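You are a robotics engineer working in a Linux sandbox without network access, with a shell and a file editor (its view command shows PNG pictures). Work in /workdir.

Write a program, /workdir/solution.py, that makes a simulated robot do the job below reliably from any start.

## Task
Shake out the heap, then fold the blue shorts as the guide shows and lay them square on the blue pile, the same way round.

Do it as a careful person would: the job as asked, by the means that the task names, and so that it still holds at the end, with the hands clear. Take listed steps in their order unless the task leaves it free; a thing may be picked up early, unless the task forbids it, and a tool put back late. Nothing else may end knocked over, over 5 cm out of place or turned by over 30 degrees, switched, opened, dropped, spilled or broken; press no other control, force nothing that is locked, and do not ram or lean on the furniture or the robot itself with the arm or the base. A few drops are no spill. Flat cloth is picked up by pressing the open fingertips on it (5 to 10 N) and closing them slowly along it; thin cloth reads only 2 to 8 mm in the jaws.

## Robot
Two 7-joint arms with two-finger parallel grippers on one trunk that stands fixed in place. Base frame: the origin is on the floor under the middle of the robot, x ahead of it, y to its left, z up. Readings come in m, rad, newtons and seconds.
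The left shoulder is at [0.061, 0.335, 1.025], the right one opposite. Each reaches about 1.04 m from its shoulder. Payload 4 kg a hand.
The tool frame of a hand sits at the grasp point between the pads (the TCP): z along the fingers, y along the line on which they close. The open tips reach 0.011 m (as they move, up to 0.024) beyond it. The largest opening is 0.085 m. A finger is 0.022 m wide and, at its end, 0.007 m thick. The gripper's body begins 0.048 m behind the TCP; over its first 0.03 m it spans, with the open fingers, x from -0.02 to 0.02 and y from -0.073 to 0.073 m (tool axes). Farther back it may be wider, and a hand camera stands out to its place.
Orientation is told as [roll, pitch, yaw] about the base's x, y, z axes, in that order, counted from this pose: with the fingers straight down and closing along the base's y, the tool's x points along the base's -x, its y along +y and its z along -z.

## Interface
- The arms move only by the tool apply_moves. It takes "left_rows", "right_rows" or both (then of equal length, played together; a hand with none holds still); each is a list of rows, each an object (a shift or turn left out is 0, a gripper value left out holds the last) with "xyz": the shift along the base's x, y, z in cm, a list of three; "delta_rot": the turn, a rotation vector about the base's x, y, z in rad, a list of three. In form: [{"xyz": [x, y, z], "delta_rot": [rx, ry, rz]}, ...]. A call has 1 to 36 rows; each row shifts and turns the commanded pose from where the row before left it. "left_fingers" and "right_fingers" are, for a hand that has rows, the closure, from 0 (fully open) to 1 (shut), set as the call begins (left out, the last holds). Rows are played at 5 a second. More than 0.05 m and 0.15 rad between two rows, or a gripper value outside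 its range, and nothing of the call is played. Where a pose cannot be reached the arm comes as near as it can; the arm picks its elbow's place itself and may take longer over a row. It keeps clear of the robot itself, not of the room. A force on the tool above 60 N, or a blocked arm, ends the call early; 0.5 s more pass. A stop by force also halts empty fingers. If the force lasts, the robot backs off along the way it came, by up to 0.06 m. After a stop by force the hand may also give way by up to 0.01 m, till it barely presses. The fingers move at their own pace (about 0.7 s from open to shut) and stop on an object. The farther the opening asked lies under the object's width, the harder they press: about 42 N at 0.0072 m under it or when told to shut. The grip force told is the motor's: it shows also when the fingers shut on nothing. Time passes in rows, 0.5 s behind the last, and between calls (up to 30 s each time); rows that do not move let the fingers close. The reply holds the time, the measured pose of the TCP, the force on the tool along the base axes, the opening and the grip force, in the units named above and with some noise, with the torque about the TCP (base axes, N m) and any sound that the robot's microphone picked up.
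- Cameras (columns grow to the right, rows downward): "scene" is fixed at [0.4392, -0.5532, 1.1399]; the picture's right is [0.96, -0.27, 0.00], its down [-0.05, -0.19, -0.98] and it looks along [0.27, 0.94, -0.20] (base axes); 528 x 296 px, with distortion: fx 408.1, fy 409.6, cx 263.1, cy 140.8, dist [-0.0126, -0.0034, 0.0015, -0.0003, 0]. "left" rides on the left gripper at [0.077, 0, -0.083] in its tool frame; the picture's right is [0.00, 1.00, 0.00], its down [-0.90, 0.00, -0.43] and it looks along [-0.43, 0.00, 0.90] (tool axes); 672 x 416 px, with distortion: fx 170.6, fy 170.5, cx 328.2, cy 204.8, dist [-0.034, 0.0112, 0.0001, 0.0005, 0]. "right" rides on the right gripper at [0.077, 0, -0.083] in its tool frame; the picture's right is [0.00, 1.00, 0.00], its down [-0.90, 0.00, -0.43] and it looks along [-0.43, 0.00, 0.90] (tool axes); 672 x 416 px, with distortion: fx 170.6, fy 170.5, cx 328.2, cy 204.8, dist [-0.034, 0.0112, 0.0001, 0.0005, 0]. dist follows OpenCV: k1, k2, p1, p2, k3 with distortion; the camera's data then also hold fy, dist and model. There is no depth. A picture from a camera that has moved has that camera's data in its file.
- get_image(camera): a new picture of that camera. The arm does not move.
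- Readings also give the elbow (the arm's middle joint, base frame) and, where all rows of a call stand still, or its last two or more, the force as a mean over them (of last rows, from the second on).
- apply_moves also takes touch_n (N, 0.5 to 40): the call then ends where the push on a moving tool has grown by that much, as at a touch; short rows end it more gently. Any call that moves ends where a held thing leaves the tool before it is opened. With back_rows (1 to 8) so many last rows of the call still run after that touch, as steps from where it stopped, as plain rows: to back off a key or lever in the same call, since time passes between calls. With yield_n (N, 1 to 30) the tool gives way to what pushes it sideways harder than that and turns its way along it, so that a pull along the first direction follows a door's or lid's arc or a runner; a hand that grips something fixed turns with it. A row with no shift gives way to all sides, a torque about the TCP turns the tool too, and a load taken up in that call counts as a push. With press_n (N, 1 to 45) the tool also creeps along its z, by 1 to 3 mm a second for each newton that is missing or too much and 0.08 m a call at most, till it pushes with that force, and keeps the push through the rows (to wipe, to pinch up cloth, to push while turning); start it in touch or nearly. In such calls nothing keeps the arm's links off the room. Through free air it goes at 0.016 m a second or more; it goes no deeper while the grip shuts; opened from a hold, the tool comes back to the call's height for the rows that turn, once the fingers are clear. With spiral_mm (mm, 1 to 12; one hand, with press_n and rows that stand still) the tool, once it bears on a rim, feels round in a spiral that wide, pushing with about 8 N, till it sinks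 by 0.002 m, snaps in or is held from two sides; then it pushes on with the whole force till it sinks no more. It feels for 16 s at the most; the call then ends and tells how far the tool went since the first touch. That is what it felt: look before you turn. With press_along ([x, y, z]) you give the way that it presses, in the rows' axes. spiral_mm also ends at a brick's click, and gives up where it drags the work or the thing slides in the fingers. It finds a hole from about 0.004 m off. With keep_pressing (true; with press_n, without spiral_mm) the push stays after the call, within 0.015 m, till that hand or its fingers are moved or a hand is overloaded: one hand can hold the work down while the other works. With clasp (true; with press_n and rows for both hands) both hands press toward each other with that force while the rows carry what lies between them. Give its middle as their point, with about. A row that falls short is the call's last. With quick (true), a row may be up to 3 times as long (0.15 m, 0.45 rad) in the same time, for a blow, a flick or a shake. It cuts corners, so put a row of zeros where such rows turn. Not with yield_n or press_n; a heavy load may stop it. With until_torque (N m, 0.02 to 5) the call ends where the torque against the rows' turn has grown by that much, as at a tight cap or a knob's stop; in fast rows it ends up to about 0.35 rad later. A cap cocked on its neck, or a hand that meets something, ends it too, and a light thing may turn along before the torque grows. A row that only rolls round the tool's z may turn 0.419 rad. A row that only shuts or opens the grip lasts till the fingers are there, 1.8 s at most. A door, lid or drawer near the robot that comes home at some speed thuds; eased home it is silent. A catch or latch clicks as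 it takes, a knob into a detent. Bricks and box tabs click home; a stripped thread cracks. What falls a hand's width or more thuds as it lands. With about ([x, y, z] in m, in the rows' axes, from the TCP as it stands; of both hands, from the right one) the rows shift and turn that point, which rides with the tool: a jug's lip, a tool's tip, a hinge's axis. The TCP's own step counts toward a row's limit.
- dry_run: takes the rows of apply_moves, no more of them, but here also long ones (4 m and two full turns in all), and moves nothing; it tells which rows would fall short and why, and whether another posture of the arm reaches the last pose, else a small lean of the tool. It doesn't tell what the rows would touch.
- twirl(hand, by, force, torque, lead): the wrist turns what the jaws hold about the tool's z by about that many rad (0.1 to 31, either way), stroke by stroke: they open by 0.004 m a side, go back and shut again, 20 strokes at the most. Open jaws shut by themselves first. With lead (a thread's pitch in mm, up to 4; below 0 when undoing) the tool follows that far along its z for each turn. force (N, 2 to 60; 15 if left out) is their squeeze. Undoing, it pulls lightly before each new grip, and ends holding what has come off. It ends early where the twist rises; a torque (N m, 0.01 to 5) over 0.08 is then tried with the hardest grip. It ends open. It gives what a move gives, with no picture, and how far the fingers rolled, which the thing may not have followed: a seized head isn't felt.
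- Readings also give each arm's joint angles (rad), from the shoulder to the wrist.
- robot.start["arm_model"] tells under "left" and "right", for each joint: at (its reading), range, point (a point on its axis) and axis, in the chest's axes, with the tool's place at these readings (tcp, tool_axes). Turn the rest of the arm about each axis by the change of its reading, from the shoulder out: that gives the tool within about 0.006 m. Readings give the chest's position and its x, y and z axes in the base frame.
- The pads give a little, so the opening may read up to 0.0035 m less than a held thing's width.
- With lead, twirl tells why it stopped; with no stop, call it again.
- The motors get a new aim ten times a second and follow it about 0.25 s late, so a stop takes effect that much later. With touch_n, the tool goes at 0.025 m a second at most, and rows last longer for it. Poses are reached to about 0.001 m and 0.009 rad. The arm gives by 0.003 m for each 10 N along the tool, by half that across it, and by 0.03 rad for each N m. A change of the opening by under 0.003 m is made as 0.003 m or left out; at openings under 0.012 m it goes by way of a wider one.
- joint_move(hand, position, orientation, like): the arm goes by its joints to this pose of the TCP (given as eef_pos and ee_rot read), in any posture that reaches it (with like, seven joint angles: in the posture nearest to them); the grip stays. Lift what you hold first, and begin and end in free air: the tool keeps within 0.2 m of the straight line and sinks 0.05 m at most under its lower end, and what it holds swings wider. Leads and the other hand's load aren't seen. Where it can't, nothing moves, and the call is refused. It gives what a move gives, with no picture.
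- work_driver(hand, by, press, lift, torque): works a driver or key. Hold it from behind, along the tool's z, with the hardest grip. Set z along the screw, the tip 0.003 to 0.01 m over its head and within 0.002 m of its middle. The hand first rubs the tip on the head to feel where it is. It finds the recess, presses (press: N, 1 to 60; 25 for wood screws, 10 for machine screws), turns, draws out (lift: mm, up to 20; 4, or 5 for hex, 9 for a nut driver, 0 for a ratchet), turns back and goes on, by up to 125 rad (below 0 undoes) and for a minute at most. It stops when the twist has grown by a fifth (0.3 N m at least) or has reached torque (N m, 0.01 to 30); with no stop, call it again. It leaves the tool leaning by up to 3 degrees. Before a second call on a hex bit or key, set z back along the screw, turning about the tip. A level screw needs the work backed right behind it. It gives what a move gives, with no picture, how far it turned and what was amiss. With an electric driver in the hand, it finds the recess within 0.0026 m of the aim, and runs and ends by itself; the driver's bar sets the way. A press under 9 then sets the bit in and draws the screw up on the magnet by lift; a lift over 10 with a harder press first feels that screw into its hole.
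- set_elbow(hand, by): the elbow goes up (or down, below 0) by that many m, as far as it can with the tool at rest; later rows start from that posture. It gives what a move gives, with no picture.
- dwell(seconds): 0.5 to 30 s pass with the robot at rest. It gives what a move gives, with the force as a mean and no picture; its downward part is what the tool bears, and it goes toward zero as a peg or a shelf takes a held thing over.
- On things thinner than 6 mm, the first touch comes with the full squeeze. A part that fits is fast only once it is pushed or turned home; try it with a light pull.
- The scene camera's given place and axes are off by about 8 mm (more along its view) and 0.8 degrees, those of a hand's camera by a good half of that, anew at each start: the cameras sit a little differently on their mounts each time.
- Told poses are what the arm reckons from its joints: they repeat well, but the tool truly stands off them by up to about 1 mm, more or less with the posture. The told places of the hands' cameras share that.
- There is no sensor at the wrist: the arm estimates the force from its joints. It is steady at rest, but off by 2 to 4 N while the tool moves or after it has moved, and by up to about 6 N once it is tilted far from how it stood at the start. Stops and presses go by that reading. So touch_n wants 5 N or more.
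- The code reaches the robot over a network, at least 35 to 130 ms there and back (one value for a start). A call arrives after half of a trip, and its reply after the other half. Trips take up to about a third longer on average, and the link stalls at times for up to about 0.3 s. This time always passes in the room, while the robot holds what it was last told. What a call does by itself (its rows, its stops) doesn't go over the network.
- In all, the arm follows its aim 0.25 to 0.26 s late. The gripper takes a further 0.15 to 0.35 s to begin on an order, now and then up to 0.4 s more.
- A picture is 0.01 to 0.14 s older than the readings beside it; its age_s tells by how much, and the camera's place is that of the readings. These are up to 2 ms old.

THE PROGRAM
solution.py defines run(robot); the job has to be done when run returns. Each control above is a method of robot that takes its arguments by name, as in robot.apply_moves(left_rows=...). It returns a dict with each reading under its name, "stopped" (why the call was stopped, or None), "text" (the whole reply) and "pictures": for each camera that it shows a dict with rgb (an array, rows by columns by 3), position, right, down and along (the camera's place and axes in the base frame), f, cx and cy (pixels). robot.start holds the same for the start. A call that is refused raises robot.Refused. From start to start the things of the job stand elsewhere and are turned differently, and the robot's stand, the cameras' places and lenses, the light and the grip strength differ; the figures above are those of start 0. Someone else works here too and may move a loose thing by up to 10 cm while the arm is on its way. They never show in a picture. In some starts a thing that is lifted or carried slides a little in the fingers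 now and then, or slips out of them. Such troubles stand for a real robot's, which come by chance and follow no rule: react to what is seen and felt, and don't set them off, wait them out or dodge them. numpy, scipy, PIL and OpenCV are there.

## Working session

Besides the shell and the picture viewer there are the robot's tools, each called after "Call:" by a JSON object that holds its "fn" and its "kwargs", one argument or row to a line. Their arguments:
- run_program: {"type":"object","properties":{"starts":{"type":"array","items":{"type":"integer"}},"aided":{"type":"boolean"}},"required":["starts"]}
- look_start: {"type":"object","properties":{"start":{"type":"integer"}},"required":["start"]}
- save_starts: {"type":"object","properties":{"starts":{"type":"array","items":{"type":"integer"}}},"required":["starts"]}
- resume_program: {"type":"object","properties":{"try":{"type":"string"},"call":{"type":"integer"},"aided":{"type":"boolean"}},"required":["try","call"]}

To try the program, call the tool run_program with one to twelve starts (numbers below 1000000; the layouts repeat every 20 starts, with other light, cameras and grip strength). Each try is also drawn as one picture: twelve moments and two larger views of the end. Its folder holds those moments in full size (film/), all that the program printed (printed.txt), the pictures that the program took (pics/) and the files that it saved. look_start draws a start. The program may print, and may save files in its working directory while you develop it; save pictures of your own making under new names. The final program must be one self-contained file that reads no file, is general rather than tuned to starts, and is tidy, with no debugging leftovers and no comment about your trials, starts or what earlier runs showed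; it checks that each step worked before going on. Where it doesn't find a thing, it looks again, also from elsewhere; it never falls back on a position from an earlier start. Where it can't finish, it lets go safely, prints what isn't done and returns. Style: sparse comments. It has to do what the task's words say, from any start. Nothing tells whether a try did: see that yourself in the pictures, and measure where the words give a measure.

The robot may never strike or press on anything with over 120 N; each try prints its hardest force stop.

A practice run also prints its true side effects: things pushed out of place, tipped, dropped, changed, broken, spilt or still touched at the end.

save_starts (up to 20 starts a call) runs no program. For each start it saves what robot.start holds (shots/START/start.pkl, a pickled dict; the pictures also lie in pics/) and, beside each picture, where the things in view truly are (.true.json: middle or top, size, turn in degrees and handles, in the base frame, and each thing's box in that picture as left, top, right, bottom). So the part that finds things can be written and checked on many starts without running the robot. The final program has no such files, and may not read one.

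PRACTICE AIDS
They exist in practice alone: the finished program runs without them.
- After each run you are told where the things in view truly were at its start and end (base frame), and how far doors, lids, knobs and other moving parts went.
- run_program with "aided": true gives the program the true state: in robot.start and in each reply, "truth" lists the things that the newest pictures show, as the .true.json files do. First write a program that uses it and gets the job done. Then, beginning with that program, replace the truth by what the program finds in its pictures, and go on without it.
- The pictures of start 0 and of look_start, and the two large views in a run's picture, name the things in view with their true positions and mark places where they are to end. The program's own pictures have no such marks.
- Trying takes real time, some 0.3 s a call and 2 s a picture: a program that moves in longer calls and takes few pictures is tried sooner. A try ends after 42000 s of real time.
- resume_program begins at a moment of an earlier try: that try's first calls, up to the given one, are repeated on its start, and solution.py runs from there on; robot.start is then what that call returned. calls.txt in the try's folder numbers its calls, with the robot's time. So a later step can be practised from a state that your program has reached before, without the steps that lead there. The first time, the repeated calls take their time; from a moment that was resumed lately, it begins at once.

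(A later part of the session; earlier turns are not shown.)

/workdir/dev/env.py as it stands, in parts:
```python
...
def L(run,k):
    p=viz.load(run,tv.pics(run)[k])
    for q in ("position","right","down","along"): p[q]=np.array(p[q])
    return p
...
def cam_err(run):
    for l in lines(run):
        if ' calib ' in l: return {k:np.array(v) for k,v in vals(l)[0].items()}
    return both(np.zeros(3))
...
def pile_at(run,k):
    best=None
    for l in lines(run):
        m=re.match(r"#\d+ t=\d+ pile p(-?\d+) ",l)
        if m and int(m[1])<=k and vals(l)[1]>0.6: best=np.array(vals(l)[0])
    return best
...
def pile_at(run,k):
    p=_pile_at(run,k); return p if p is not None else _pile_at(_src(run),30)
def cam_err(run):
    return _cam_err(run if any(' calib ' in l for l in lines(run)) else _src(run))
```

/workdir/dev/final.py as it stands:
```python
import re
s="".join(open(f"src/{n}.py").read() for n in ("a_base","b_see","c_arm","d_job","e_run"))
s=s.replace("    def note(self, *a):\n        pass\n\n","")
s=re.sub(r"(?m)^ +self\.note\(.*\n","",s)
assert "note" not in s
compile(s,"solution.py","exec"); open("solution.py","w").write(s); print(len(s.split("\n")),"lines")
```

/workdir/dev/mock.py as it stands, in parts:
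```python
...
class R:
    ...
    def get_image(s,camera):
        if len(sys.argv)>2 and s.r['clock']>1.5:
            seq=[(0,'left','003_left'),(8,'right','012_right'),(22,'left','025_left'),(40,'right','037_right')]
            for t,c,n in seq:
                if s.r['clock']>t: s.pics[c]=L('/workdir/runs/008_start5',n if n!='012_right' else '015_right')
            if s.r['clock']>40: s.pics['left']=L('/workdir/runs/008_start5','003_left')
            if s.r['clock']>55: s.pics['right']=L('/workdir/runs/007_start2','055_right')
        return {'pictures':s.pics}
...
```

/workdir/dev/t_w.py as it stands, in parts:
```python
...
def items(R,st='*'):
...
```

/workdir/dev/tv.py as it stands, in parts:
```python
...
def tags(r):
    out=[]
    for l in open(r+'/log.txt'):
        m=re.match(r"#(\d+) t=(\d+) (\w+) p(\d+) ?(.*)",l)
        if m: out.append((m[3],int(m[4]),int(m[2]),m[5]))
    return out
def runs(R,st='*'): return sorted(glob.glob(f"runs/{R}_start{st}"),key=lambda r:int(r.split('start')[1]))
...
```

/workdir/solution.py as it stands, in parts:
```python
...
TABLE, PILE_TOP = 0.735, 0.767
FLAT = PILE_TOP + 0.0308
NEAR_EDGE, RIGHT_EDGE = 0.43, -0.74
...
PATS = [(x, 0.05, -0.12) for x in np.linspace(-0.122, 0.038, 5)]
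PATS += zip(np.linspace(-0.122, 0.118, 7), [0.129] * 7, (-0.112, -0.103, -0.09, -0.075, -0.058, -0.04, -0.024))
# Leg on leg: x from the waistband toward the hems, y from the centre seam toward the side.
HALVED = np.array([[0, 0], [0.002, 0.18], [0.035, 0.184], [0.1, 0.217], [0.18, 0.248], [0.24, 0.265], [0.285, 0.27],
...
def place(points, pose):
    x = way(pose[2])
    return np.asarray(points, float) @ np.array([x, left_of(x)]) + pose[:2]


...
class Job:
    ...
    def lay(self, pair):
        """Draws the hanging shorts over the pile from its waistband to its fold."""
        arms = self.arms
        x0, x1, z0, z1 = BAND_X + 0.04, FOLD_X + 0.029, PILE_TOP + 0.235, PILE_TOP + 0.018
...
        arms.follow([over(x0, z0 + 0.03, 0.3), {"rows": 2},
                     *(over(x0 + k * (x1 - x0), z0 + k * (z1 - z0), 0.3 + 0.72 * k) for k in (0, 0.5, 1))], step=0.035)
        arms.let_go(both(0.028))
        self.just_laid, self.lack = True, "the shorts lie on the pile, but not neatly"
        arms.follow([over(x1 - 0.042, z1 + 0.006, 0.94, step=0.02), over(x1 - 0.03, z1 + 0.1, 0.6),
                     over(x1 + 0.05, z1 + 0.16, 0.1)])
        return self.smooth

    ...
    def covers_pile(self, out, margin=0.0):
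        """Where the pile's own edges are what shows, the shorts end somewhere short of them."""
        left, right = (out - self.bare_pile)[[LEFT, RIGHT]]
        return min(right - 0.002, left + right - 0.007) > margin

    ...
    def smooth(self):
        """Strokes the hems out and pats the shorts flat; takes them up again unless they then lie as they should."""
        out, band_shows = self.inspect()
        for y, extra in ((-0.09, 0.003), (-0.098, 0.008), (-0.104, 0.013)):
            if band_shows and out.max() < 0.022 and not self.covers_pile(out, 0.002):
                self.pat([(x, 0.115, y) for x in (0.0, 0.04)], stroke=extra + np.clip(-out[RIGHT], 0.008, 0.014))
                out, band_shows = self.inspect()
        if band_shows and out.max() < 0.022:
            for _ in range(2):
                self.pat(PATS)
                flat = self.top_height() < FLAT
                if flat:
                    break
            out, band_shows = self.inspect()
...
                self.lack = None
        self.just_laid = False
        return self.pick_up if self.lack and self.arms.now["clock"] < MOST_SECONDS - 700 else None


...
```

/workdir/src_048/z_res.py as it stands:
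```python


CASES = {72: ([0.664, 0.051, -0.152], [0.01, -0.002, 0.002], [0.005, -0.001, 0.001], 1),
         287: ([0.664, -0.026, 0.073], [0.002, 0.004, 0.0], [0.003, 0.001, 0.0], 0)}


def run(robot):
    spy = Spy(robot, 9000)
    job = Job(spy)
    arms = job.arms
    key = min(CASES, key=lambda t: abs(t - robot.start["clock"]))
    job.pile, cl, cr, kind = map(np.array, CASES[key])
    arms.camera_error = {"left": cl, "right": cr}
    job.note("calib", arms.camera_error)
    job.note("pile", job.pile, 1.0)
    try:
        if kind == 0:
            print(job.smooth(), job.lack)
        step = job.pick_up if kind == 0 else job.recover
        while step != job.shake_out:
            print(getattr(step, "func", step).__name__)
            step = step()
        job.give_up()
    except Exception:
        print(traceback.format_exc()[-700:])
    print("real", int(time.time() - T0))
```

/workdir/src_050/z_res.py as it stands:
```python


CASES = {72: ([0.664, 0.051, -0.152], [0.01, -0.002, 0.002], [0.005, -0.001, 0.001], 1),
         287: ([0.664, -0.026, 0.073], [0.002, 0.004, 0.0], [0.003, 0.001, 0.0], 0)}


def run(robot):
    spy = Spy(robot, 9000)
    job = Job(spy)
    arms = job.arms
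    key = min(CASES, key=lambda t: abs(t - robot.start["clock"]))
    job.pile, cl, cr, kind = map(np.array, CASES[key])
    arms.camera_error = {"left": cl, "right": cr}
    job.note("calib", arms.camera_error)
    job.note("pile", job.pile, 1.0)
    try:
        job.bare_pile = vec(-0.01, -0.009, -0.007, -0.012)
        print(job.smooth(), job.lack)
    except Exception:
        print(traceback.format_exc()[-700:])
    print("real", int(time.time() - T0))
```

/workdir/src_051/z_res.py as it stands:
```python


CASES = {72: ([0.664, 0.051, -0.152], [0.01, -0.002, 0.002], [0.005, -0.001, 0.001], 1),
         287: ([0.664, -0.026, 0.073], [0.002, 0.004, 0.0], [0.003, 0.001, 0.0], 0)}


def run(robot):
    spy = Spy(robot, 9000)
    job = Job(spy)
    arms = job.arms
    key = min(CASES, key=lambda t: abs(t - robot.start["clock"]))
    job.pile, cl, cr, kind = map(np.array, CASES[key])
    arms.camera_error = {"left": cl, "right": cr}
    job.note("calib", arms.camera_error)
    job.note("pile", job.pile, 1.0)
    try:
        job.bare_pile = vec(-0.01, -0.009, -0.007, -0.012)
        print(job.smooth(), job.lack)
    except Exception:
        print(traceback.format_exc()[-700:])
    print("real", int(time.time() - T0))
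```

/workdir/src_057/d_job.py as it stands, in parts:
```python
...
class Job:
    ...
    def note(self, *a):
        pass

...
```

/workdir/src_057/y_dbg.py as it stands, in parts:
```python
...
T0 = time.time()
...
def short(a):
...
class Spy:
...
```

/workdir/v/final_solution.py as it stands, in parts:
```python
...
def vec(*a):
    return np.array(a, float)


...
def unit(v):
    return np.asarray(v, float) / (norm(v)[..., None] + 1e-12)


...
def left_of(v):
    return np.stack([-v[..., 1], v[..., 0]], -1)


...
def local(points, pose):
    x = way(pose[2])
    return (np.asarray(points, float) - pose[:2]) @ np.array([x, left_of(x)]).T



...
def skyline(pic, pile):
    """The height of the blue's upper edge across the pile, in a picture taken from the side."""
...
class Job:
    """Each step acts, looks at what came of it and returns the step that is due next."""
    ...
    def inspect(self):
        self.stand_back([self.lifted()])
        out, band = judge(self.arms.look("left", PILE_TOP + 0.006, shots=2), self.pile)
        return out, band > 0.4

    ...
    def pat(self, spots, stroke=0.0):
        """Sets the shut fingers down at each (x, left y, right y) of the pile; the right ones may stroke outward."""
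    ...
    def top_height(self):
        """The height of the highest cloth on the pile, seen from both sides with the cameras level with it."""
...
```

```bash
cd /workdir && cp v/final_solution.py solution.py && cmp solution.py runs/057_start119/solution.py && echo restored; python3 - <<'EOF'
import cv2,glob,numpy as np
fs=sorted(glob.glob('runs/0[56]*/edges.png')); print(fs); ims=[]
for f in fs[:3]:
    a=cv2.imread(f); cv2.putText(a,f.split('/')[1],(150,20),0,0.6,(0,255,255),2); ims.append(a)
cv2.imwrite('v/b.png',np.hstack(ims))
EOF
```

```text
restored
['runs/059_start119/edges.png', 'runs/060_start113/edges.png', 'runs/061_start106/edges.png', 'runs/062_start111/edges.png']
```

View /workdir/v/b.png

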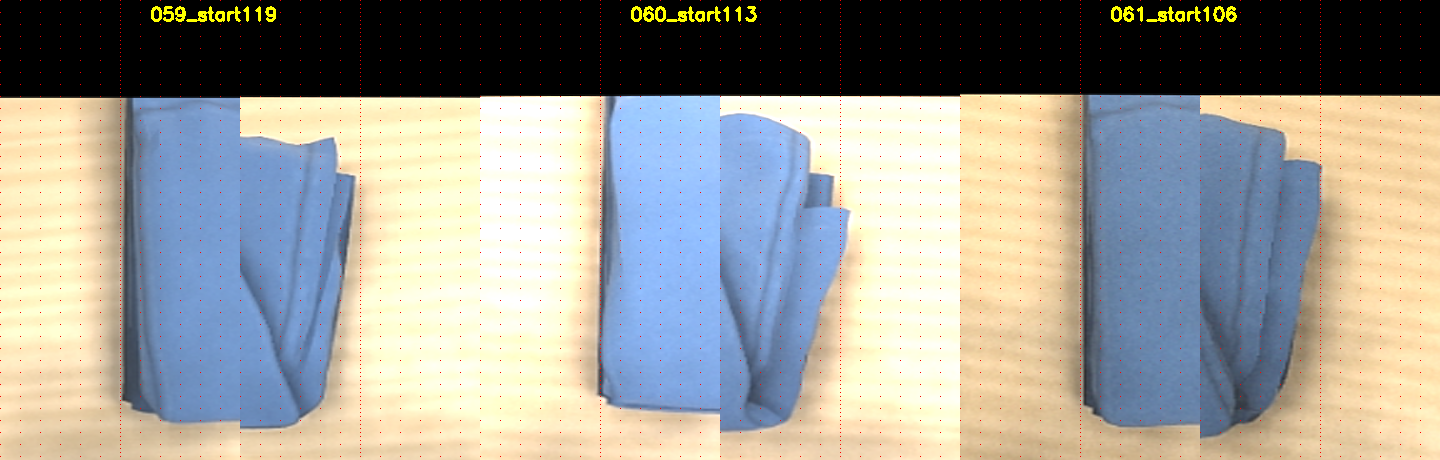

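```bash
cd /workdir && cat > dev/mkpat.py <<'EOF'
"""mkpat.py RUN start 'list of pat lists'"""
import sys,os; exec(open('dev/env.py').read())
R,s,P=sys.argv[1:4]; r=f'runs/{R}_start{s}'
open('src/z_res.py','w').write(f'''

def run(robot):
    spy = Spy(robot, 9000)
    job = Job(spy)
    arms = job.arms
    job.pile = np.array({pile_at(r,999).tolist()})
    arms.camera_error = {{h: np.array(e) for h, e in {({h:e.tolist() for h,e in cam_err(r).items()})}.items()}}
    job.note("calib", arms.camera_error)
    job.note("pile", job.pile, 1.0)

    def tell(what):
        spy.get_image(camera="left")
        t = [t for t in spy.truth if t["name"] == "blue shorts"][0]
        pts = np.array(t["own_corners"][2:] + [t["neck"]])
        print(short(what), "top", t["top_z"], np.round(1000 * np.column_stack([local(pts[:, :2], job.pile), pts[:, 2]])).astype(int).tolist())

    try:
        tell("before")
        for spots in {P}:
            job.pat(spots)
            tell(spots[-2:])
        print(job.top_height(), short(job.inspect()))
        tell("after")
    except Exception:
        print(traceback.format_exc()[-700:])
    print("real", int(time.time() - T0))
''')
os.system('sh dev/mkx.sh z_res')
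EOF
cat > dev/tri.py <<'EOF'
import sys; exec(open('dev/env.py').read())
for R in sys.argv[1].split(','):
  for r in tv.runs(R):
    for t in [t for t in tv.tags(r) if t[0]=='side']:
        pile=pile_at(r,t[1]); E=[];Dn=[];H=[]
        for n in (t[1]-1,t[1]):
            p=L(r,n); h=gaussian_filter1d(skyline(p,pile),1.0); H.append((h.max(),np.median(h[25:75])))
            q=pile[:2]+np.arange(-0.2,0.2,0.004)[h.argmax()]*left_of(unit(pile[:2]-p['position'][:2])); E.append(p['position'][:2]); Dn.append(q-E[-1])
        k=np.linalg.solve(np.column_stack([Dn[0],-Dn[1]]),E[1]-E[0])
        if np.mean(H,0)[0]>0.7925: print(r[5:],t[2],t[3],'peak at',np.round(1000*local(E[0]+k[0]*Dn[0],pile)).astype(int).tolist(),'over median',[int(1000*(a-b)) for a,b in H])
EOF
python3 dev/tri.py 050,051,057; python3 dev/mkpat.py 057 111 '[[(0.115,0.152,-0.002)],[(0.115,0.02,-0.14)]]'
```

```text
050_start41 257 [0.801, 0.798] peak at [86, -27] over median [4, 4]
050_start41 303 [0.8, 0.798] peak at [89, -23] over median [8, 6]
050_start41 718 [0.798, 0.796] peak at [86, -5] over median [7, 3]
050_start46 290 [0.808, 0.809] peak at [-46, -46] over median [4, 2]
050_start46 338 [0.807, 0.808] peak at [-52, -30] over median [6, 3]
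050_start46 814 [0.81, 0.811] peak at [-58, -49] over median [5, 3]
050_start46 859 [0.808, 0.81] peak at [-57, -65] over median [4, 2]
050_start46 1452 [0.794, 0.797] peak at [102, 25] over median [1, 3]
050_start50 464 [0.808, 0.807] peak at [-83, -197] over median [3, 3]
050_start50 508 [0.807, 0.805] peak at [-81, -121] over median [2, 2]
050_start50 754 [0.797, 0.797] peak at [-46, 31] over median [1, 2]
050_start51 252 [0.8, 0.8] peak at [116, -4] over median [6, 7]
050_start51 297 [0.799, 0.799] peak at [116, -4] over median [7, 8]
050_start51 750 [0.799, 0.798] peak at [-81, -98] over median [7, 6]
050_start51 794 [0.795, 0.792] peak at [-119, 72] over median [4, 1]
050_start54 317 [0.8, 0.796] peak at [-109, -101] over median [6, 7]
050_start54 362 [0.8, 0.794] peak at [-106, -87] over median [7, 6]
050_start55 252 [0.798, 0.796] peak at [110, -6] over median [7, 4]
050_start58 280 [0.793, 0.793] peak at [-94, 64] over median [2, 1]
050_start58 543 [0.802, 0.8] peak at [-87, 3] over median [4, 2]
050_start58 588 [0.802, 0.8] peak at [-89, 12] over median [6, 4]
050_start58 1316 [0.795, 0.795] peak at [-23, -82] over median [4, 2]
050_start58 1578 [0.793, 0.792] peak at [-11, -141] over median [2, 2]
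050_start58 1899 [0.793, 0.793] peak at [-106, 203] over median [4, 1]
050_start60 256 [0.802, 0.8] peak at [-91, 87] over median [6, 9]
050_start60 303 [0.802, 0.8] peak at [-104, 62] over median [7, 10]
050_start60 762 [0.802, 0.801] peak at [-55, 274] over median [8, 6]
050_start60 810 [0.803, 0.801] peak at [-51, 281] over median [13, 8]
050_start62 1230 [0.797, 0.795] peak at [106, -19] over median [4, 5]
051_start63 250 [0.801, 0.799] peak at [117, -8] over median [4, 5]
051_start63 296 [0.801, 0.799] peak at [117, -8] over median [5, 5]
051_start63 675 [0.8, 0.8] peak at [112, -9] over median [5, 5]
051_start63 722 [0.8, 0.799] peak at [112, -9] over median [5, 5]
051_start64 436 [0.795, 0.791] peak at [34, 76] over median [4, 0]
051_start67 282 [0.809, 0.797] peak at [-114, 136] over median [14, 10]
051_start67 327 [0.798, 0.793] peak at [-114, 141] over median [5, 6]
051_start72 274 [0.797, 0.795] peak at [-35, 246] over median [2, 5]
051_start73 272 [0.811, 0.8] peak at [-96, 130] over median [8, 9]
051_start73 319 [0.805, 0.798] peak at [-101, 126] over median [4, 7]
051_start73 2067 [0.798, 0.794] peak at [-108, 94] over median [3, 3]
051_start76 414 [0.798, 0.796] peak at [-41, -295] over median [4, 4]
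051_start77 251 [0.797, 0.795] peak at [-90, -93] over median [6, 1]
051_start78 258 [0.802, 0.794] peak at [-90, -86] over median [6, 2]
051_start82 502 [0.799, 0.8] peak at [69, 77] over median [7, 8]
051_start86 537 [0.798, 0.794] peak at [-60, 288] over median [6, 5]
057_start103 292 [0.797, 0.794] peak at [109, -14] over median [4, 4]
057_start106 279 [0.797, 0.793] peak at [-94, 47] over median [5, 2]
057_start108 391 [0.801, 0.797] peak at [105, 8] over median [6, 8]
057_start108 438 [0.801, 0.797] peak at [105, 8] over median [7, 8]
057_start108 912 [0.798, 0.795] peak at [94, 24] over median [5, 5]
057_start111 280 [0.799, 0.797] peak at [102, -16] over median [6, 6]
057_start111 324 [0.798, 0.797] peak at [102, -16] over median [6, 7]
057_start114 249 [0.8, 0.794] peak at [113, -2] over median [6, 5]
057_start115 258 [0.8, 0.8] peak at [116, -8] over median [9, 11]
057_start115 303 [0.795, 0.796] peak at [110, -7] over median [5, 6]
057_start118 266 [0.791, 0.795] peak at [-54, 2] over median [2, 3]
057_start119 284 [0.793, 0.793] peak at [-126, 119] over median [1, 3]
```

Call:
{"fn": "resume_program", "kwargs": {
  "try": "057_start111",
  "call": 131,
  "aided": true
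}}

```text
start 111: the program ran to its end; ended at 372 s after 20 calls; force stops 0; side effects: none; picture: runs/063_start111/film.png
truly, at the start (base frame, m): blue shorts middle [0.641, 0.435, 0.767], its own corners (two of the hem, then the upper outer ends) [[0.619, 0.484, 0.736], [0.604, 0.354, 0.736], [0.617, 0.365, 0.763], [0.591, 0.42, 0.737]], the middle of its top edge [0.672, 0.358, 0.803], 21% lying open; folded blue shorts middle [0.682, -0.007, 0.759], turned -93.0 degrees; folded blue shorts middle [0.67, -0.01, 0.743], turned -94.0 degrees
truly, at the end (base frame, m): blue shorts middle [0.667, 0.014, 0.776], its own corners (two of the hem, then the upper outer ends) [[0.727, -0.16, 0.779], [0.688, -0.154, 0.768], [0.815, -0.033, 0.789], [0.807, -0.027, 0.774]], the middle of its top edge [0.818, 0.15, 0.769], 31% lying open; folded blue shorts middle [0.682, -0.007, 0.759], turned -93.0 degrees; folded blue shorts middle [0.67, -0.01, 0.743], turned -94.0 degrees
before top 0.802 [[129, -19, 793], [124, -12, 775], [125, 165, 770]]
[[0.115, 0.152, -0.002]] top 0.794 [[131, -18, 788], [124, -12, 774], [125, 165, 769]]
[[0.115, 0.02, -0.14]] top 0.795 [[132, -18, 789], [124, -13, 774], [125, 165, 769]]
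0.793 [[-0.001, 0.003, -0.002, -0.005], np.True_]
after top 0.795 [[132, -18, 789], [124, -13, 774], [125, 165, 769]]
real 53
```

```bash
cd /workdir && python3 - <<'EOF'
def sub(f,a,b):
    s=open(f).read(); assert s.count(a)==1,(f,a,s.count(a)); open(f,'w').write(s.replace(a,b))
A,B,C,D=[f'src/{n}.py' for n in ('a_base','b_see','c_arm','d_job')]
sub(A,"PATS += zip(np.linspace(-0.122, 0.118, 7), [0.129] * 7, (-0.112, -0.103, -0.09, -0.075, -0.058, -0.04, -0.024))\n",
"""PATS += [(-0.122, 0.129, -0.112), (-0.102, 0.088, -0.088), (-0.082, 0.129, -0.103), (-0.042, 0.129, -0.09),
         (-0.002, 0.129, -0.075), (0.038, 0.129, -0.058), (0.078, 0.129, -0.04), (0.094, 0.14, -0.014),
         (0.11, 0.02, -0.14), (0.118, 0.129, -0.026), (0.115, 0.15, -0.004)]
""")
sub(A,"PILE_TOP + 0.0308","PILE_TOP + 0.0298")
sub(D,"place([0, -0.004], self.pile)","place([0, -0.006], self.pile)")
sub(D,"out.max() < 0.015 and self.covers_pile(out)","out.max() < 0.013 and self.covers_pile(out)")
EOF
python3 dev/final.py; diff runs/057_start119/solution.py solution.py
```

```text
979 lines
16c16
< FLAT = PILE_TOP + 0.0308
---
> FLAT = PILE_TOP + 0.0298
28c28,30
< PATS += zip(np.linspace(-0.122, 0.118, 7), [0.129] * 7, (-0.112, -0.103, -0.09, -0.075, -0.058, -0.04, -0.024))
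---
> PATS += [(-0.122, 0.129, -0.112), (-0.102, 0.088, -0.088), (-0.082, 0.129, -0.103), (-0.042, 0.129, -0.09),
>          (-0.002, 0.129, -0.075), (0.038, 0.129, -0.058), (0.078, 0.129, -0.04), (0.094, 0.14, -0.014),
>          (0.11, 0.02, -0.14), (0.118, 0.129, -0.026), (0.115, 0.15, -0.004)]
894c896
<         over = partial(pair, vec(*place([0, -0.004], self.pile), self.pile[2] - 0.032))
---
>         over = partial(pair, vec(*place([0, -0.006], self.pile), self.pile[2] - 0.032))
959c961
<             if flat and band_shows and out.max() < 0.015 and self.covers_pile(out):
---
>             if flat and band_shows and out.max() < 0.013 and self.covers_pile(out):
```

Call:
{"fn": "run_program", "kwargs": {
  "starts": [120,122,123,124,127,128,129,131,132,134,136,137]
}}

```text
start 120: the program ran to its end; ended at 301 s after 123 calls; force stops 0; side effects: none; picture: runs/064_start120/film.png
truly, at the start (base frame, m): blue shorts middle [0.641, 0.435, 0.767], its own corners (two of the hem, then the upper outer ends) [[0.62, 0.484, 0.736], [0.604, 0.354, 0.736], [0.617, 0.365, 0.763], [0.591, 0.42, 0.737]], the middle of its top edge [0.672, 0.358, 0.803], 21% lying open; folded blue shorts middle [0.688, -0.014, 0.759], turned -66.0 degrees
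truly, at the end (base frame, m): blue shorts middle [0.67, -0.001, 0.776], its own corners (two of the hem, then the upper outer ends) [[0.804, -0.104, 0.785], [0.786, -0.126, 0.768], [0.827, 0.005, 0.784], [0.828, 0.015, 0.772]], the middle of its top edge [0.75, 0.178, 0.775], 31% lying open; folded blue shorts middle [0.688, -0.014, 0.759], turned -66.0 degrees; folded blue shorts middle [0.669, -0.006, 0.743], turned -67.0 degrees
The shorts lie folded on their pile.

start 122: the program ran to its end; ended at 528 s after 219 calls; force stops 0; side effects: none; picture: runs/064_start122/film.png
truly, at the start (base frame, m): blue shorts middle [0.641, 0.435, 0.767], its own corners (two of the hem, then the upper outer ends) [[0.62, 0.484, 0.736], [0.604, 0.354, 0.736], [0.617, 0.365, 0.763], [0.591, 0.42, 0.737]], the middle of its top edge [0.672, 0.358, 0.803], 21% lying open; folded blue shorts middle [0.668, 0.08, 0.759], turned -83.0 degrees; folded blue shorts middle [0.659, 0.079, 0.743], turned -84.0 degrees
truly, at the end (base frame, m): blue shorts middle [0.654, 0.094, 0.776], its own corners (two of the hem, then the upper outer ends) [[0.722, -0.067, 0.769], [0.75, -0.058, 0.778], [0.807, 0.063, 0.764], [0.808, 0.075, 0.788]], the middle of its top edge [0.783, 0.243, 0.778], 31% lying open; folded blue shorts middle [0.668, 0.08, 0.759], turned -83.0 degrees; folded blue shorts middle [0.659, 0.079, 0.743], turned -84.0 degrees
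The shorts lie folded on their pile.

start 123: the program ran to its end; ended at 276 s after 109 calls; force stops 0; side effects: none; picture: runs/064_start123/film.png
truly, at the start (base frame, m): blue shorts middle [0.641, 0.435, 0.767], its own corners (two of the hem, then the upper outer ends) [[0.62, 0.484, 0.736], [0.604, 0.354, 0.736], [0.617, 0.365, 0.763], [0.591, 0.42, 0.737]], the middle of its top edge [0.672, 0.358, 0.803], 21% lying open; folded blue shorts middle [0.653, -0.045, 0.759], turned -97.0 degrees; folded blue shorts middle [0.642, -0.042, 0.743], turned -98.0 degrees
truly, at the end (base frame, m): blue shorts middle [0.638, -0.024, 0.777], its own corners (two of the hem, then the upper outer ends) [[0.69, -0.197, 0.774], [0.657, -0.167, 0.768], [0.78, -0.074, 0.783], [0.776, -0.091, 0.772]], the middle of its top edge [0.794, 0.09, 0.768], 32% lying open; folded blue shorts middle [0.653, -0.045, 0.759], turned -98.0 degrees; folded blue shorts middle [0.642, -0.042, 0.743], turned -99.0 degrees
The shorts lie folded on their pile.

start 124: the program ran to its end; ended at 338 s after 132 calls; force stops 0; side effects: none; picture: runs/064_start124/film.png
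truly, at the start (base frame, m): blue shorts middle [0.641, 0.435, 0.767], its own corners (two of the hem, then the upper outer ends) [[0.62, 0.484, 0.736], [0.604, 0.354, 0.736], [0.617, 0.365, 0.763], [0.591, 0.42, 0.737]], the middle of its top edge [0.672, 0.358, 0.803], 21% lying open; folded blue shorts middle [0.658, -0.049, 0.759], turned -99.0 degrees; folded blue shorts middle [0.649, -0.044, 0.743], turned -100.0 degrees
truly, at the end (base frame, m): blue shorts middle [0.649, -0.024, 0.776], its own corners (two of the hem, then the upper outer ends) [[0.72, -0.181, 0.772], [0.666, -0.198, 0.769], [0.787, -0.088, 0.787], [0.791, -0.089, 0.773]], the middle of its top edge [0.808, 0.094, 0.77], 32% lying open; folded blue shorts middle [0.658, -0.049, 0.759], turned -99.0 degrees; folded blue shorts middle [0.649, -0.044, 0.743], turned -100.0 degrees
The shorts lie folded on their pile.

start 127: the program ran to its end; ended at 274 s after 108 calls; force stops 0; side effects: none; picture: runs/064_start127/film.png
truly, at the start (base frame, m): blue shorts middle [0.641, 0.435, 0.767], its own corners (two of the hem, then the upper outer ends) [[0.619, 0.484, 0.736], [0.604, 0.354, 0.736], [0.617, 0.365, 0.763], [0.591, 0.42, 0.737]], the middle of its top edge [0.672, 0.358, 0.803], 21% lying open; folded blue shorts middle [0.668, 0.022, 0.759], turned -94.0 degrees; folded blue shorts middle [0.656, 0.02, 0.743], turned -95.0 degrees
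truly, at the end (base frame, m): blue shorts middle [0.66, 0.041, 0.777], its own corners (two of the hem, then the upper outer ends) [[0.724, -0.12, 0.781], [0.693, -0.118, 0.768], [0.81, -0.01, 0.788], [0.803, -0.013, 0.776]], the middle of its top edge [0.819, 0.16, 0.767], 31% lying open; folded blue shorts middle [0.669, 0.022, 0.759], turned -94.0 degrees; folded blue shorts middle [0.656, 0.02, 0.743], turned -95.0 degrees
The shorts lie folded on their pile.

start 128: the program ran to its end; ended at 657 s after 263 calls; force stops 0; side effects: none; picture: runs/064_start128/film.png
truly, at the start (base frame, m): blue shorts middle [0.641, 0.435, 0.767], its own corners (two of the hem, then the upper outer ends) [[0.62, 0.484, 0.736], [0.604, 0.354, 0.736], [0.617, 0.365, 0.763], [0.591, 0.42, 0.737]], the middle of its top edge [0.672, 0.358, 0.803], 21% lying open; folded blue shorts middle [0.67, 0.033, 0.759], turned -88.0 degrees; folded blue shorts middle [0.659, 0.028, 0.743], turned -89.0 degrees
truly, at the end (base frame, m): blue shorts middle [0.655, 0.046, 0.776], its own corners (two of the hem, then the upper outer ends) [[0.741, -0.108, 0.778], [0.721, -0.106, 0.768], [0.801, 0.001, 0.781], [0.804, 0.005, 0.771]], the middle of its top edge [0.797, 0.177, 0.769], 31% lying open; folded blue shorts middle [0.67, 0.032, 0.759], turned -88.0 degrees; folded blue shorts middle [0.66, 0.028, 0.743], turned -89.0 degrees
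Trying again: the cloth left the fingers
The shorts lie folded on their pile.

start 129: the program ran to its end; ended at 273 s after 111 calls; force stops 0; side effects: none; picture: runs/064_start129/film.png
truly, at the start (base frame, m): blue shorts middle [0.641, 0.435, 0.767], its own corners (two of the hem, then the upper outer ends) [[0.619, 0.484, 0.736], [0.604, 0.354, 0.736], [0.617, 0.365, 0.763], [0.591, 0.42, 0.737]], the middle of its top edge [0.672, 0.358, 0.803], 21% lying open; folded blue shorts middle [0.662, -0.026, 0.759], turned -85.0 degrees; folded blue shorts middle [0.653, -0.028, 0.743], turned -86.0 degrees
truly, at the end (base frame, m): blue shorts middle [0.647, -0.013, 0.776], its own corners (two of the hem, then the upper outer ends) [[0.729, -0.145, 0.781], [0.696, -0.193, 0.771], [0.805, -0.051, 0.78], [0.793, -0.052, 0.768]], the middle of its top edge [0.785, 0.124, 0.769], 31% lying open; folded blue shorts middle [0.662, -0.026, 0.759], turned -85.0 degrees; folded blue shorts middle [0.653, -0.028, 0.743], turned -86.0 degrees
The shorts lie folded on their pile.

start 131: the program ran to its end; ended at 538 s after 204 calls; force stops 0; side effects: none; picture: runs/064_start131/film.png
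truly, at the start (base frame, m): blue shorts middle [0.641, 0.435, 0.767], its own corners (two of the hem, then the upper outer ends) [[0.619, 0.484, 0.736], [0.604, 0.354, 0.736], [0.617, 0.365, 0.763], [0.591, 0.42, 0.737]], the middle of its top edge [0.672, 0.358, 0.803], 21% lying open; folded blue shorts middle [0.682, -0.007, 0.759], turned -93.0 degrees; folded blue shorts middle [0.67, -0.01, 0.743], turned -94.0 degrees
truly, at the end (base frame, m): blue shorts middle [0.67, 0.009, 0.777], its own corners (two of the hem, then the upper outer ends) [[0.688, -0.166, 0.775], [0.726, -0.164, 0.781], [0.805, -0.059, 0.772], [0.818, -0.027, 0.782]], the middle of its top edge [0.818, 0.124, 0.777], 31% lying open; folded blue shorts middle [0.682, -0.007, 0.759], turned -93.0 degrees; folded blue shorts middle [0.67, -0.01, 0.743], turned -94.0 degrees
The shorts lie folded on their pile.

start 132: the program ran to its end; ended at 259 s after 104 calls; force stops 0; side effects: none; picture: runs/064_start132/film.png
truly, at the start (base frame, m): blue shorts middle [0.641, 0.435, 0.767], its own corners (two of the hem, then the upper outer ends) [[0.619, 0.484, 0.736], [0.604, 0.354, 0.736], [0.617, 0.365, 0.763], [0.591, 0.42, 0.737]], the middle of its top edge [0.672, 0.358, 0.803], 21% lying open; folded blue shorts middle [0.648, 0.044, 0.759], turned -81.0 degrees; folded blue shorts middle [0.639, 0.044, 0.743], turned -82.0 degrees
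truly, at the end (base frame, m): blue shorts middle [0.634, 0.061, 0.776], its own corners (two of the hem, then the upper outer ends) [[0.732, -0.081, 0.778], [0.704, -0.09, 0.768], [0.792, 0.041, 0.79], [0.788, 0.048, 0.77]], the middle of its top edge [0.758, 0.22, 0.772], 31% lying open; folded blue shorts middle [0.648, 0.044, 0.759], turned -81.0 degrees; folded blue shorts middle [0.639, 0.044, 0.743], turned -82.0 degrees
The shorts lie folded on their pile.

start 134: the program ran to its end; ended at 814 s after 333 calls; force stops 0; side effects: none; picture: runs/064_start134/film.png
truly, at the start (base frame, m): blue shorts middle [0.641, 0.435, 0.767], its own corners (two of the hem, then the upper outer ends) [[0.62, 0.484, 0.736], [0.604, 0.354, 0.736], [0.617, 0.365, 0.763], [0.591, 0.42, 0.737]], the middle of its top edge [0.672, 0.358, 0.803], 21% lying open; folded blue shorts middle [0.658, 0.055, 0.759], turned -88.0 degrees; folded blue shorts middle [0.647, 0.051, 0.743], turned -89.0 degrees
truly, at the end (base frame, m): blue shorts middle [0.642, 0.072, 0.776], its own corners (two of the hem, then the upper outer ends) [[0.698, -0.071, 0.77], [0.725, -0.086, 0.779], [0.793, 0.028, 0.774], [0.788, 0.04, 0.786]], the middle of its top edge [0.78, 0.221, 0.771], 31% lying open; folded blue shorts middle [0.658, 0.055, 0.759], turned -88.0 degrees; folded blue shorts middle [0.647, 0.051, 0.743], turned -89.0 degrees
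Trying again: a pinch caught no cloth
The shorts lie folded on their pile.

start 136: the program ran to its end; ended at 1074 s after 429 calls; force stops 0; side effects: none; picture: runs/064_start136/film.png
truly, at the start (base frame, m): blue shorts middle [0.641, 0.435, 0.767], its own corners (two of the hem, then the upper outer ends) [[0.619, 0.484, 0.736], [0.604, 0.354, 0.736], [0.617, 0.365, 0.763], [0.591, 0.42, 0.737]], the middle of its top edge [0.672, 0.358, 0.803], 21% lying open; folded blue shorts middle [0.666, -0.045, 0.759], turned -103.0 degrees; folded blue shorts middle [0.66, -0.038, 0.743], turned -104.0 degrees
truly, at the end (base frame, m): blue shorts middle [0.66, -0.019, 0.777], its own corners (two of the hem, then the upper outer ends) [[0.662, -0.181, 0.772], [0.694, -0.2, 0.776], [0.796, -0.082, 0.765], [0.784, -0.102, 0.785]], the middle of its top edge [0.829, 0.079, 0.785], 31% lying open; folded blue shorts middle [0.666, -0.045, 0.759], turned -103.0 degrees; folded blue shorts middle [0.66, -0.038, 0.743], turned -104.0 degrees
The shorts lie folded on their pile.

start 137: the program ran to its end; ended at 277 s after 114 calls; force stops 0; side effects: none; picture: runs/064_start137/film.png
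truly, at the start (base frame, m): blue shorts middle [0.641, 0.435, 0.767], its own corners (two of the hem, then the upper outer ends) [[0.62, 0.484, 0.736], [0.604, 0.354, 0.736], [0.617, 0.365, 0.763], [0.591, 0.42, 0.737]], the middle of its top edge [0.672, 0.358, 0.803], 21% lying open; folded blue shorts middle [0.631, 0.004, 0.759], turned -91.0 degrees; folded blue shorts middle [0.62, -0.002, 0.743], turned -92.0 degrees
truly, at the end (base frame, m): blue shorts middle [0.614, 0.026, 0.776], its own corners (two of the hem, then the upper outer ends) [[0.689, -0.13, 0.777], [0.648, -0.142, 0.769], [0.762, -0.014, 0.783], [0.764, -0.015, 0.768]], the middle of its top edge [0.758, 0.159, 0.768], 31% lying open; folded blue shorts middle [0.631, 0.004, 0.759], turned -91.0 degrees; folded blue shorts middle [0.62, -0.002, 0.743], turned -92.0 degrees
The shorts lie folded on their pile.
```

```bash
cd /workdir; cp -r src src_064; cp solution.py v/final_solution.py; python3 dev/relog.py 064; python3 dev/tri.py 064; python3 dev/sv.py 064 -1; python3 -c "
import cv2; a=cv2.imread('v/b.png'); h=a.shape[0]//12
import numpy as np
cv2.imwrite('v/side064.png',cv2.resize(np.vstack([a[i*h:i*h+115] for i in range(12)]),None,fx=0.75,fy=0.75,interpolation=cv2.INTER_AREA))"; python3 dev/ev2.py 064 '*' final 4; python3 - <<'EOF'
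import numpy as np
exec(open('src/a_base.py').read())
D={120:([[0.804,-0.104],[0.786,-0.126],[0.827,0.005],[0.828,0.015],[0.75,0.178]],[0.688,-0.014,-66]),
122:([[0.722,-0.067],[0.75,-0.058],[0.807,0.063],[0.808,0.075],[0.783,0.243]],[0.668,0.08,-83]),
123:([[0.69,-0.197],[0.657,-0.167],[0.78,-0.074],[0.776,-0.091],[0.794,0.09]],[0.653,-0.045,-98]),
124:([[0.72,-0.181],[0.666,-0.198],[0.787,-0.088],[0.791,-0.089],[0.808,0.094]],[0.658,-0.049,-99]),
127:([[0.724,-0.12],[0.693,-0.118],[0.81,-0.01],[0.803,-0.013],[0.819,0.16]],[0.669,0.022,-94]),
128:([[0.741,-0.108],[0.721,-0.106],[0.801,0.001],[0.804,0.005],[0.797,0.177]],[0.67,0.032,-88]),
129:([[0.729,-0.145],[0.696,-0.193],[0.805,-0.051],[0.793,-0.052],[0.785,0.124]],[0.662,-0.026,-85]),
131:([[0.688,-0.166],[0.726,-0.164],[0.805,-0.059],[0.818,-0.027],[0.818,0.124]],[0.682,-0.007,-93]),
132:([[0.732,-0.081],[0.704,-0.09],[0.792,0.041],[0.788,0.048],[0.758,0.22]],[0.648,0.044,-81]),
134:([[0.698,-0.071],[0.725,-0.086],[0.793,0.028],[0.788,0.04],[0.78,0.221]],[0.658,0.055,-88]),
136:([[0.662,-0.181],[0.694,-0.2],[0.796,-0.082],[0.784,-0.102],[0.829,0.079]],[0.666,-0.045,-103]),
137:([[0.689,-0.13],[0.648,-0.142],[0.762,-0.014],[0.764,-0.015],[0.758,0.159]],[0.631,0.004,-91])}
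for s,(P,p) in D.items():
    q=local(P,vec(p[0],p[1],np.radians(p[2]+90)))*1000
    print(s,'true corners vs pile edge (mm): far %+d left %+d right %+d  width >= %d'%(q[:,0].max()-139,q[:,1].max()-158,-q[:,1].min()-158,np.ptp(q[:,1])))
EOF
```

```text
064_start120 t t @113(121) @143(156) @166(186) c c @210(106) 
   FOLD2@210 bare-14 [-1,-8,-5,-1] z792/791 [-2,-6,-6,0]
064_start122 t t @117(134) @148(180) @172(219) c c @219(122) t t t t t @325(140) @358(159) @380(216) c c @426(107) 
   FOLD2@426 bare-10 [4,-9,3,-3] [3,-9,3,1] z793/790 [5,-7,3,1]
064_start123 t t @116(157) @139(201) c c @188(112) 
   FOLD2@188 bare-11 [-3,3,2,2] z795/797 [-5,5,1,0]
064_start124 t t @119(112) @149(156) @174(189) c c @224(106) 
   FOLD2@224 bare-13 [2,7,-1,-10] [2,7,-1,-9] [2,7,-1,-8] z798/794 [3,7,0,-8]
064_start127 t t @118(166) @140(212) c c @185(111) 
   FOLD2@185 bare-10 [8,-3,-1,-4] z796/795 [8,-1,-3,-2]
064_start128 t t @110(132) @135(206) c @174(109) 
   FOLD2@174 bare-12 [-7,-11,4,-9] [-9,-11,5,-8] [-9,-11,5,-8] [-9,-11,4,-4] z798/793 [-4,-9,5,-6] t t @364(34) t t @443(125) @473(172) @495(204) c c @544(109) 
   FOLD2@544 bare-12 [-4,-8,-2,-8] [-4,-8,-2,-4] [-4,-8,-2,-2] z797/790 [-2,-8,0,-2]
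064_start129 t t @115(168) @140(201) c c @185(116) 
   FOLD2@185 bare-12 [-1,-8,3,11] z790/796 [1,-9,5,11]
064_start131 t t @115(134) @141(191) c @179(109) 
   FOLD2@179 bare-10 [13,9,1,1] z792/793 [15,9,0,1] t t t @375(174) @399(189) c c @446(104) 
   FOLD2@446 bare-9 [1,-2,2,-1] z796/794 [1,-2,1,2]
064_start132 t t @112(143) @134(203) c @171(105) 
   FOLD2@171 bare-10 [6,5,0,5] z797/791 [9,8,0,3]
064_start134 t t @111(132) @134(213) c @168(109) 
   FOLD2@168 bare-11 [37,27,-2,-11] t t @279(178) @304(209) @325(209) c c @369(103) t t t t t t t @503(151) @528(201) @551(203) @585(177) @608(207) c c @657(106) 
   FOLD2@657 bare-11 [-4,-2,1,-8] [-6,-2,1,-6] z798/797 z797/796 [-3,-2,1,-4]
064_start136 t t @115(157) @138(199) c c @182(112) 
   FOLD2@182 bare-6 [0,14,6,-7] [1,14,6,-5] [1,13,6,-1] z796/799 z795/798 [-1,16,6,-3] t t t @450(136) @479(159) @508(153) t t t @617(178) @644(145) @673(167) @697(199) c c @746(116) t t t t @858(147) @889(170) @912(197) c c @959(111) 
   FOLD2@959 bare-6 [3,2,1,-6] [3,2,1,-3] [4,2,0,0] z796/795 [5,7,1,0]
064_start137 t t @111(131) @135(200) c c @182(108) 
   FOLD2@182 bare-11 [-2,7,2,-8] [-2,7,2,-5] z795/793 [-2,7,2,-5]
064_start124 326 [0.798, 0.794] peak at [-73, -73] over median [5, 1]
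064_start127 263 [0.796, 0.795] peak at [-34, -44] over median [2, 3]
064_start128 291 [0.798, 0.793] peak at [-105, -109] over median [5, 6]
064_start128 646 [0.797, 0.79] peak at [-105, -104] over median [6, 2]
064_start134 748 [0.798, 0.797] peak at [-24, -73] over median [4, 2]
064_start134 802 [0.797, 0.796] peak at [-28, -79] over median [3, 2]
120 true corners vs pile edge (mm): far +0 left -7 right -15  width >= 292
122 true corners vs pile edge (mm): far +0 left -10 right -5  width >= 300
123 true corners vs pile edge (mm): far -9 left -4 right -12  width >= 298
124 true corners vs pile edge (mm): far -1 left +6 right -12  width >= 310
127 true corners vs pile edge (mm): far +3 left -9 right -20  width >= 286
128 true corners vs pile edge (mm): far -6 left -17 right -15  width >= 282
129 true corners vs pile edge (mm): far +1 left -19 right +11  width >= 308
131 true corners vs pile edge (mm): far -2 left -20 right +0  width >= 296
132 true corners vs pile edge (mm): far +2 left -1 right -16  width >= 297
134 true corners vs pile edge (mm): far -5 left +3 right -14  width >= 304
136 true corners vs pile edge (mm): far -4 left +0 right -13  width >= 302
137 true corners vs pile edge (mm): far -5 left +0 right -12  width >= 302
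```

View /workdir/v/b.png

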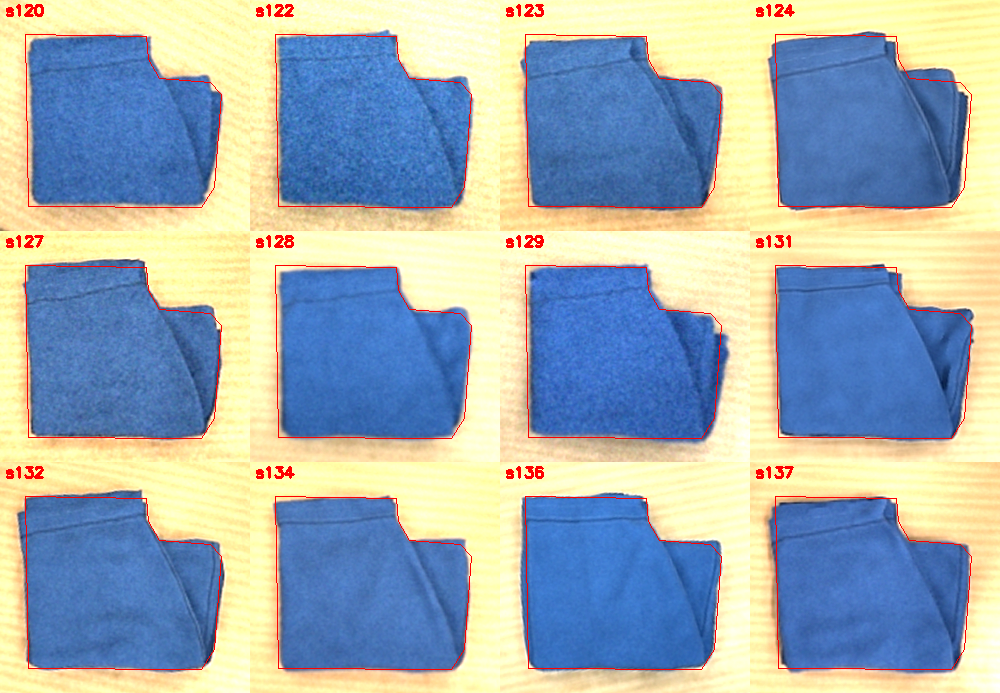

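View /workdir/v/side064.png

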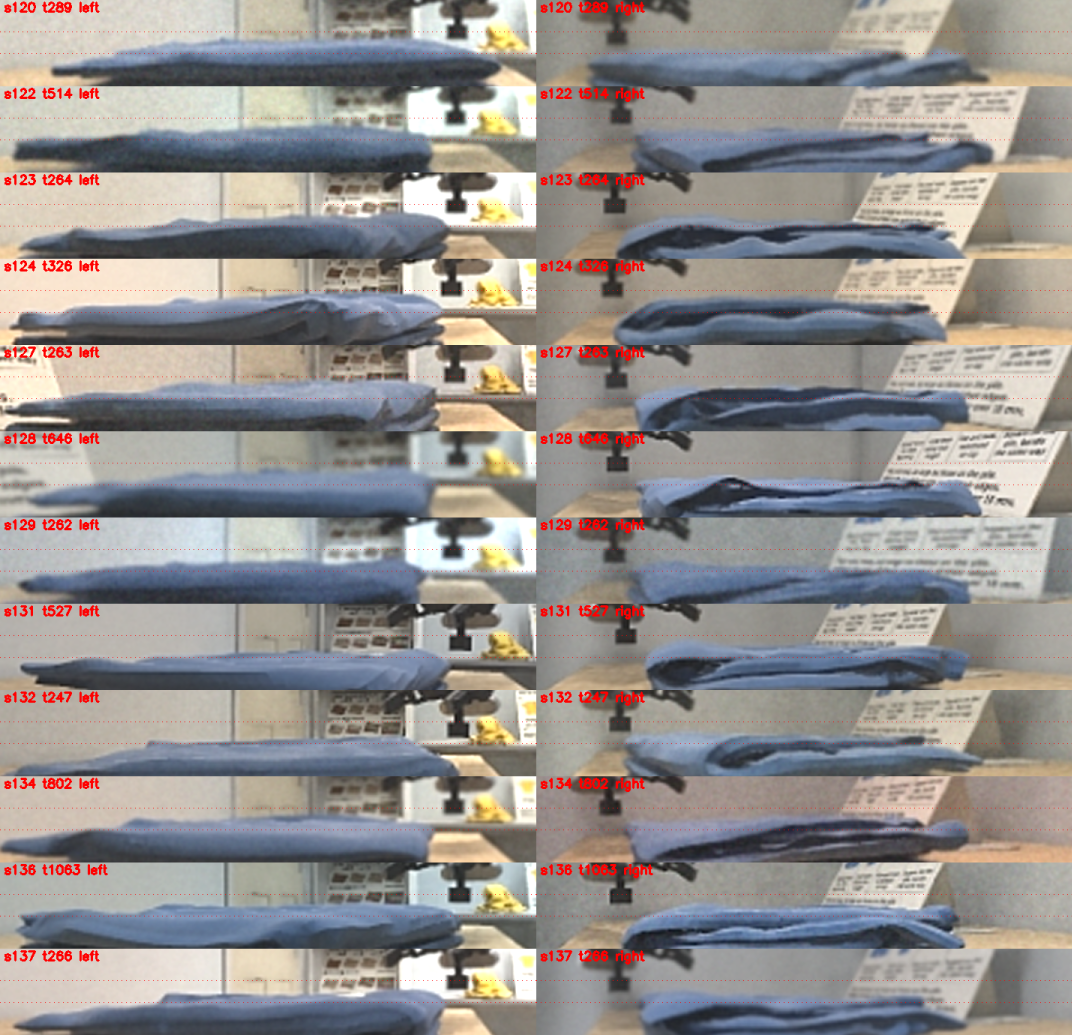

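```bash
cd /workdir && cp runs/062_start111/solution.py solution.py && tail -3 solution.py
```

```text
    cv2.imwrite("edges.png", np.hstack(ims))
    t = [t for t in spy.truth if t["name"] == "blue shorts"][0]
    print("top", t["top_z"], np.round(1000 * local(np.array(t["corners"])[:, :2], pile)).tolist())
```

Call:
{"fn": "resume_program", "kwargs": {
  "try": "064_start127",
  "call": 108,
  "aided": true
}}

```text
start 127: the program ran to its end; ended at 279 s after 10 calls; force stops 0; side effects: none; picture: runs/065_start127/film.png
truly, at the start (base frame, m): blue shorts middle [0.641, 0.435, 0.767], its own corners (two of the hem, then the upper outer ends) [[0.619, 0.484, 0.736], [0.604, 0.354, 0.736], [0.617, 0.365, 0.763], [0.591, 0.42, 0.737]], the middle of its top edge [0.672, 0.358, 0.803], 21% lying open; folded blue shorts middle [0.668, 0.022, 0.759], turned -94.0 degrees; folded blue shorts middle [0.656, 0.02, 0.743], turned -95.0 degrees
truly, at the end (base frame, m): blue shorts middle [0.66, 0.041, 0.777], its own corners (two of the hem, then the upper outer ends) [[0.724, -0.12, 0.781], [0.693, -0.118, 0.768], [0.81, -0.01, 0.788], [0.803, -0.013, 0.776]], the middle of its top edge [0.819, 0.16, 0.767], 31% lying open; folded blue shorts middle [0.669, 0.022, 0.759], turned -94.0 degrees; folded blue shorts middle [0.656, 0.02, 0.743], turned -95.0 degrees
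top 0.795 [[-130.0, -130.0], [67.0, -137.0], [140.0, 155.0], [-131.0, 144.0]]
```

Call:
{"fn": "resume_program", "kwargs": {
  "try": "064_start128",
  "call": 263,
  "aided": true
}}

```text
start 128: the program ran to its end; ended at 662 s after 10 calls; force stops 0; side effects: none; picture: runs/066_start128/film.png
truly, at the start (base frame, m): blue shorts middle [0.641, 0.435, 0.767], its own corners (two of the hem, then the upper outer ends) [[0.62, 0.484, 0.736], [0.604, 0.354, 0.736], [0.617, 0.365, 0.763], [0.591, 0.42, 0.737]], the middle of its top edge [0.672, 0.358, 0.803], 21% lying open; folded blue shorts middle [0.67, 0.033, 0.759], turned -88.0 degrees; folded blue shorts middle [0.659, 0.028, 0.743], turned -89.0 degrees
truly, at the end (base frame, m): blue shorts middle [0.655, 0.046, 0.776], its own corners (two of the hem, then the upper outer ends) [[0.741, -0.108, 0.778], [0.721, -0.106, 0.768], [0.801, 0.001, 0.781], [0.804, 0.005, 0.771]], the middle of its top edge [0.797, 0.177, 0.769], 31% lying open; folded blue shorts middle [0.67, 0.032, 0.759], turned -88.0 degrees; folded blue shorts middle [0.66, 0.028, 0.743], turned -89.0 degrees
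top 0.796 [[-131.0, 146.0], [-137.0, -120.0], [63.0, -151.0], [130.0, 149.0]]
```

```bash
cd /workdir && cp v/final_solution.py solution.py && cmp solution.py runs/064_start127/solution.py && echo restored; python3 - <<'EOF'
import cv2,glob,numpy as np
fs=sorted(glob.glob('runs/06[5-9]*/edges.png')); print(fs); ims=[]
for f in fs:
    a=cv2.imread(f); cv2.putText(a,f.split('/')[1],(150,20),0,0.6,(0,255,255),2); ims.append(a)
cv2.imwrite('v/b.png',np.hstack(ims))
EOF
grep -nE "open\(|truth|note|imwrite|print\(|#" solution.py; python3 - <<'EOF'
import ast,re
s=open('/workdir/solution.py').read(); t=ast.parse(s)
names=[n.name for n in ast.walk(t) if isinstance(n,(ast.FunctionDef,ast.ClassDef))]+[a.asname or a.name for n in ast.walk(t) if isinstance(n,(ast.Import,ast.ImportFrom)) for a in n.names]+re.findall(r"\b[A-Z][A-Z_]{2,}\b",s)
print('unused:',sorted({n for n in names if len(re.findall(r"\b"+n+r"\b",s))<2}))
EOF
```

```text
restored
['runs/065_start127/edges.png', 'runs/066_start128/edges.png']
21:# A folded pair seen from above: x toward the waistband, y toward the centre seam.
26:# Patting from the fold toward the waistband drives the bulges out: (x, the left hand's y, the right hand's y).
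31:# Leg on leg: x from the waistband toward the hems, y from the centre seam toward the side.
85:# ---------------------------------------------------------------- seeing
339:# ---------------------------------------------------------------- moving
572:# ---------------------------------------------------------------- the job
785:        # As far to the left as the pile leaves room for the left hand, whose arm has to reach across.
884:        # The wrists stay before the middle of the trunk, where the elbows need to bend least.
974:            print("Trying again:", trouble)
978:    print("Not done: " + job.lack if job.lack else "The shorts lie folded on their pile.")
unused: ['BORDER_CONSTANT', 'CHAIN_APPROX_NONE', 'INTER_CUBIC', 'MORPH_ELLIPSE', 'MORPH_OPEN', 'MOTION_TRANSLATION', 'RETR_EXTERNAL', 'TERM_CRITERIA_COUNT']
```

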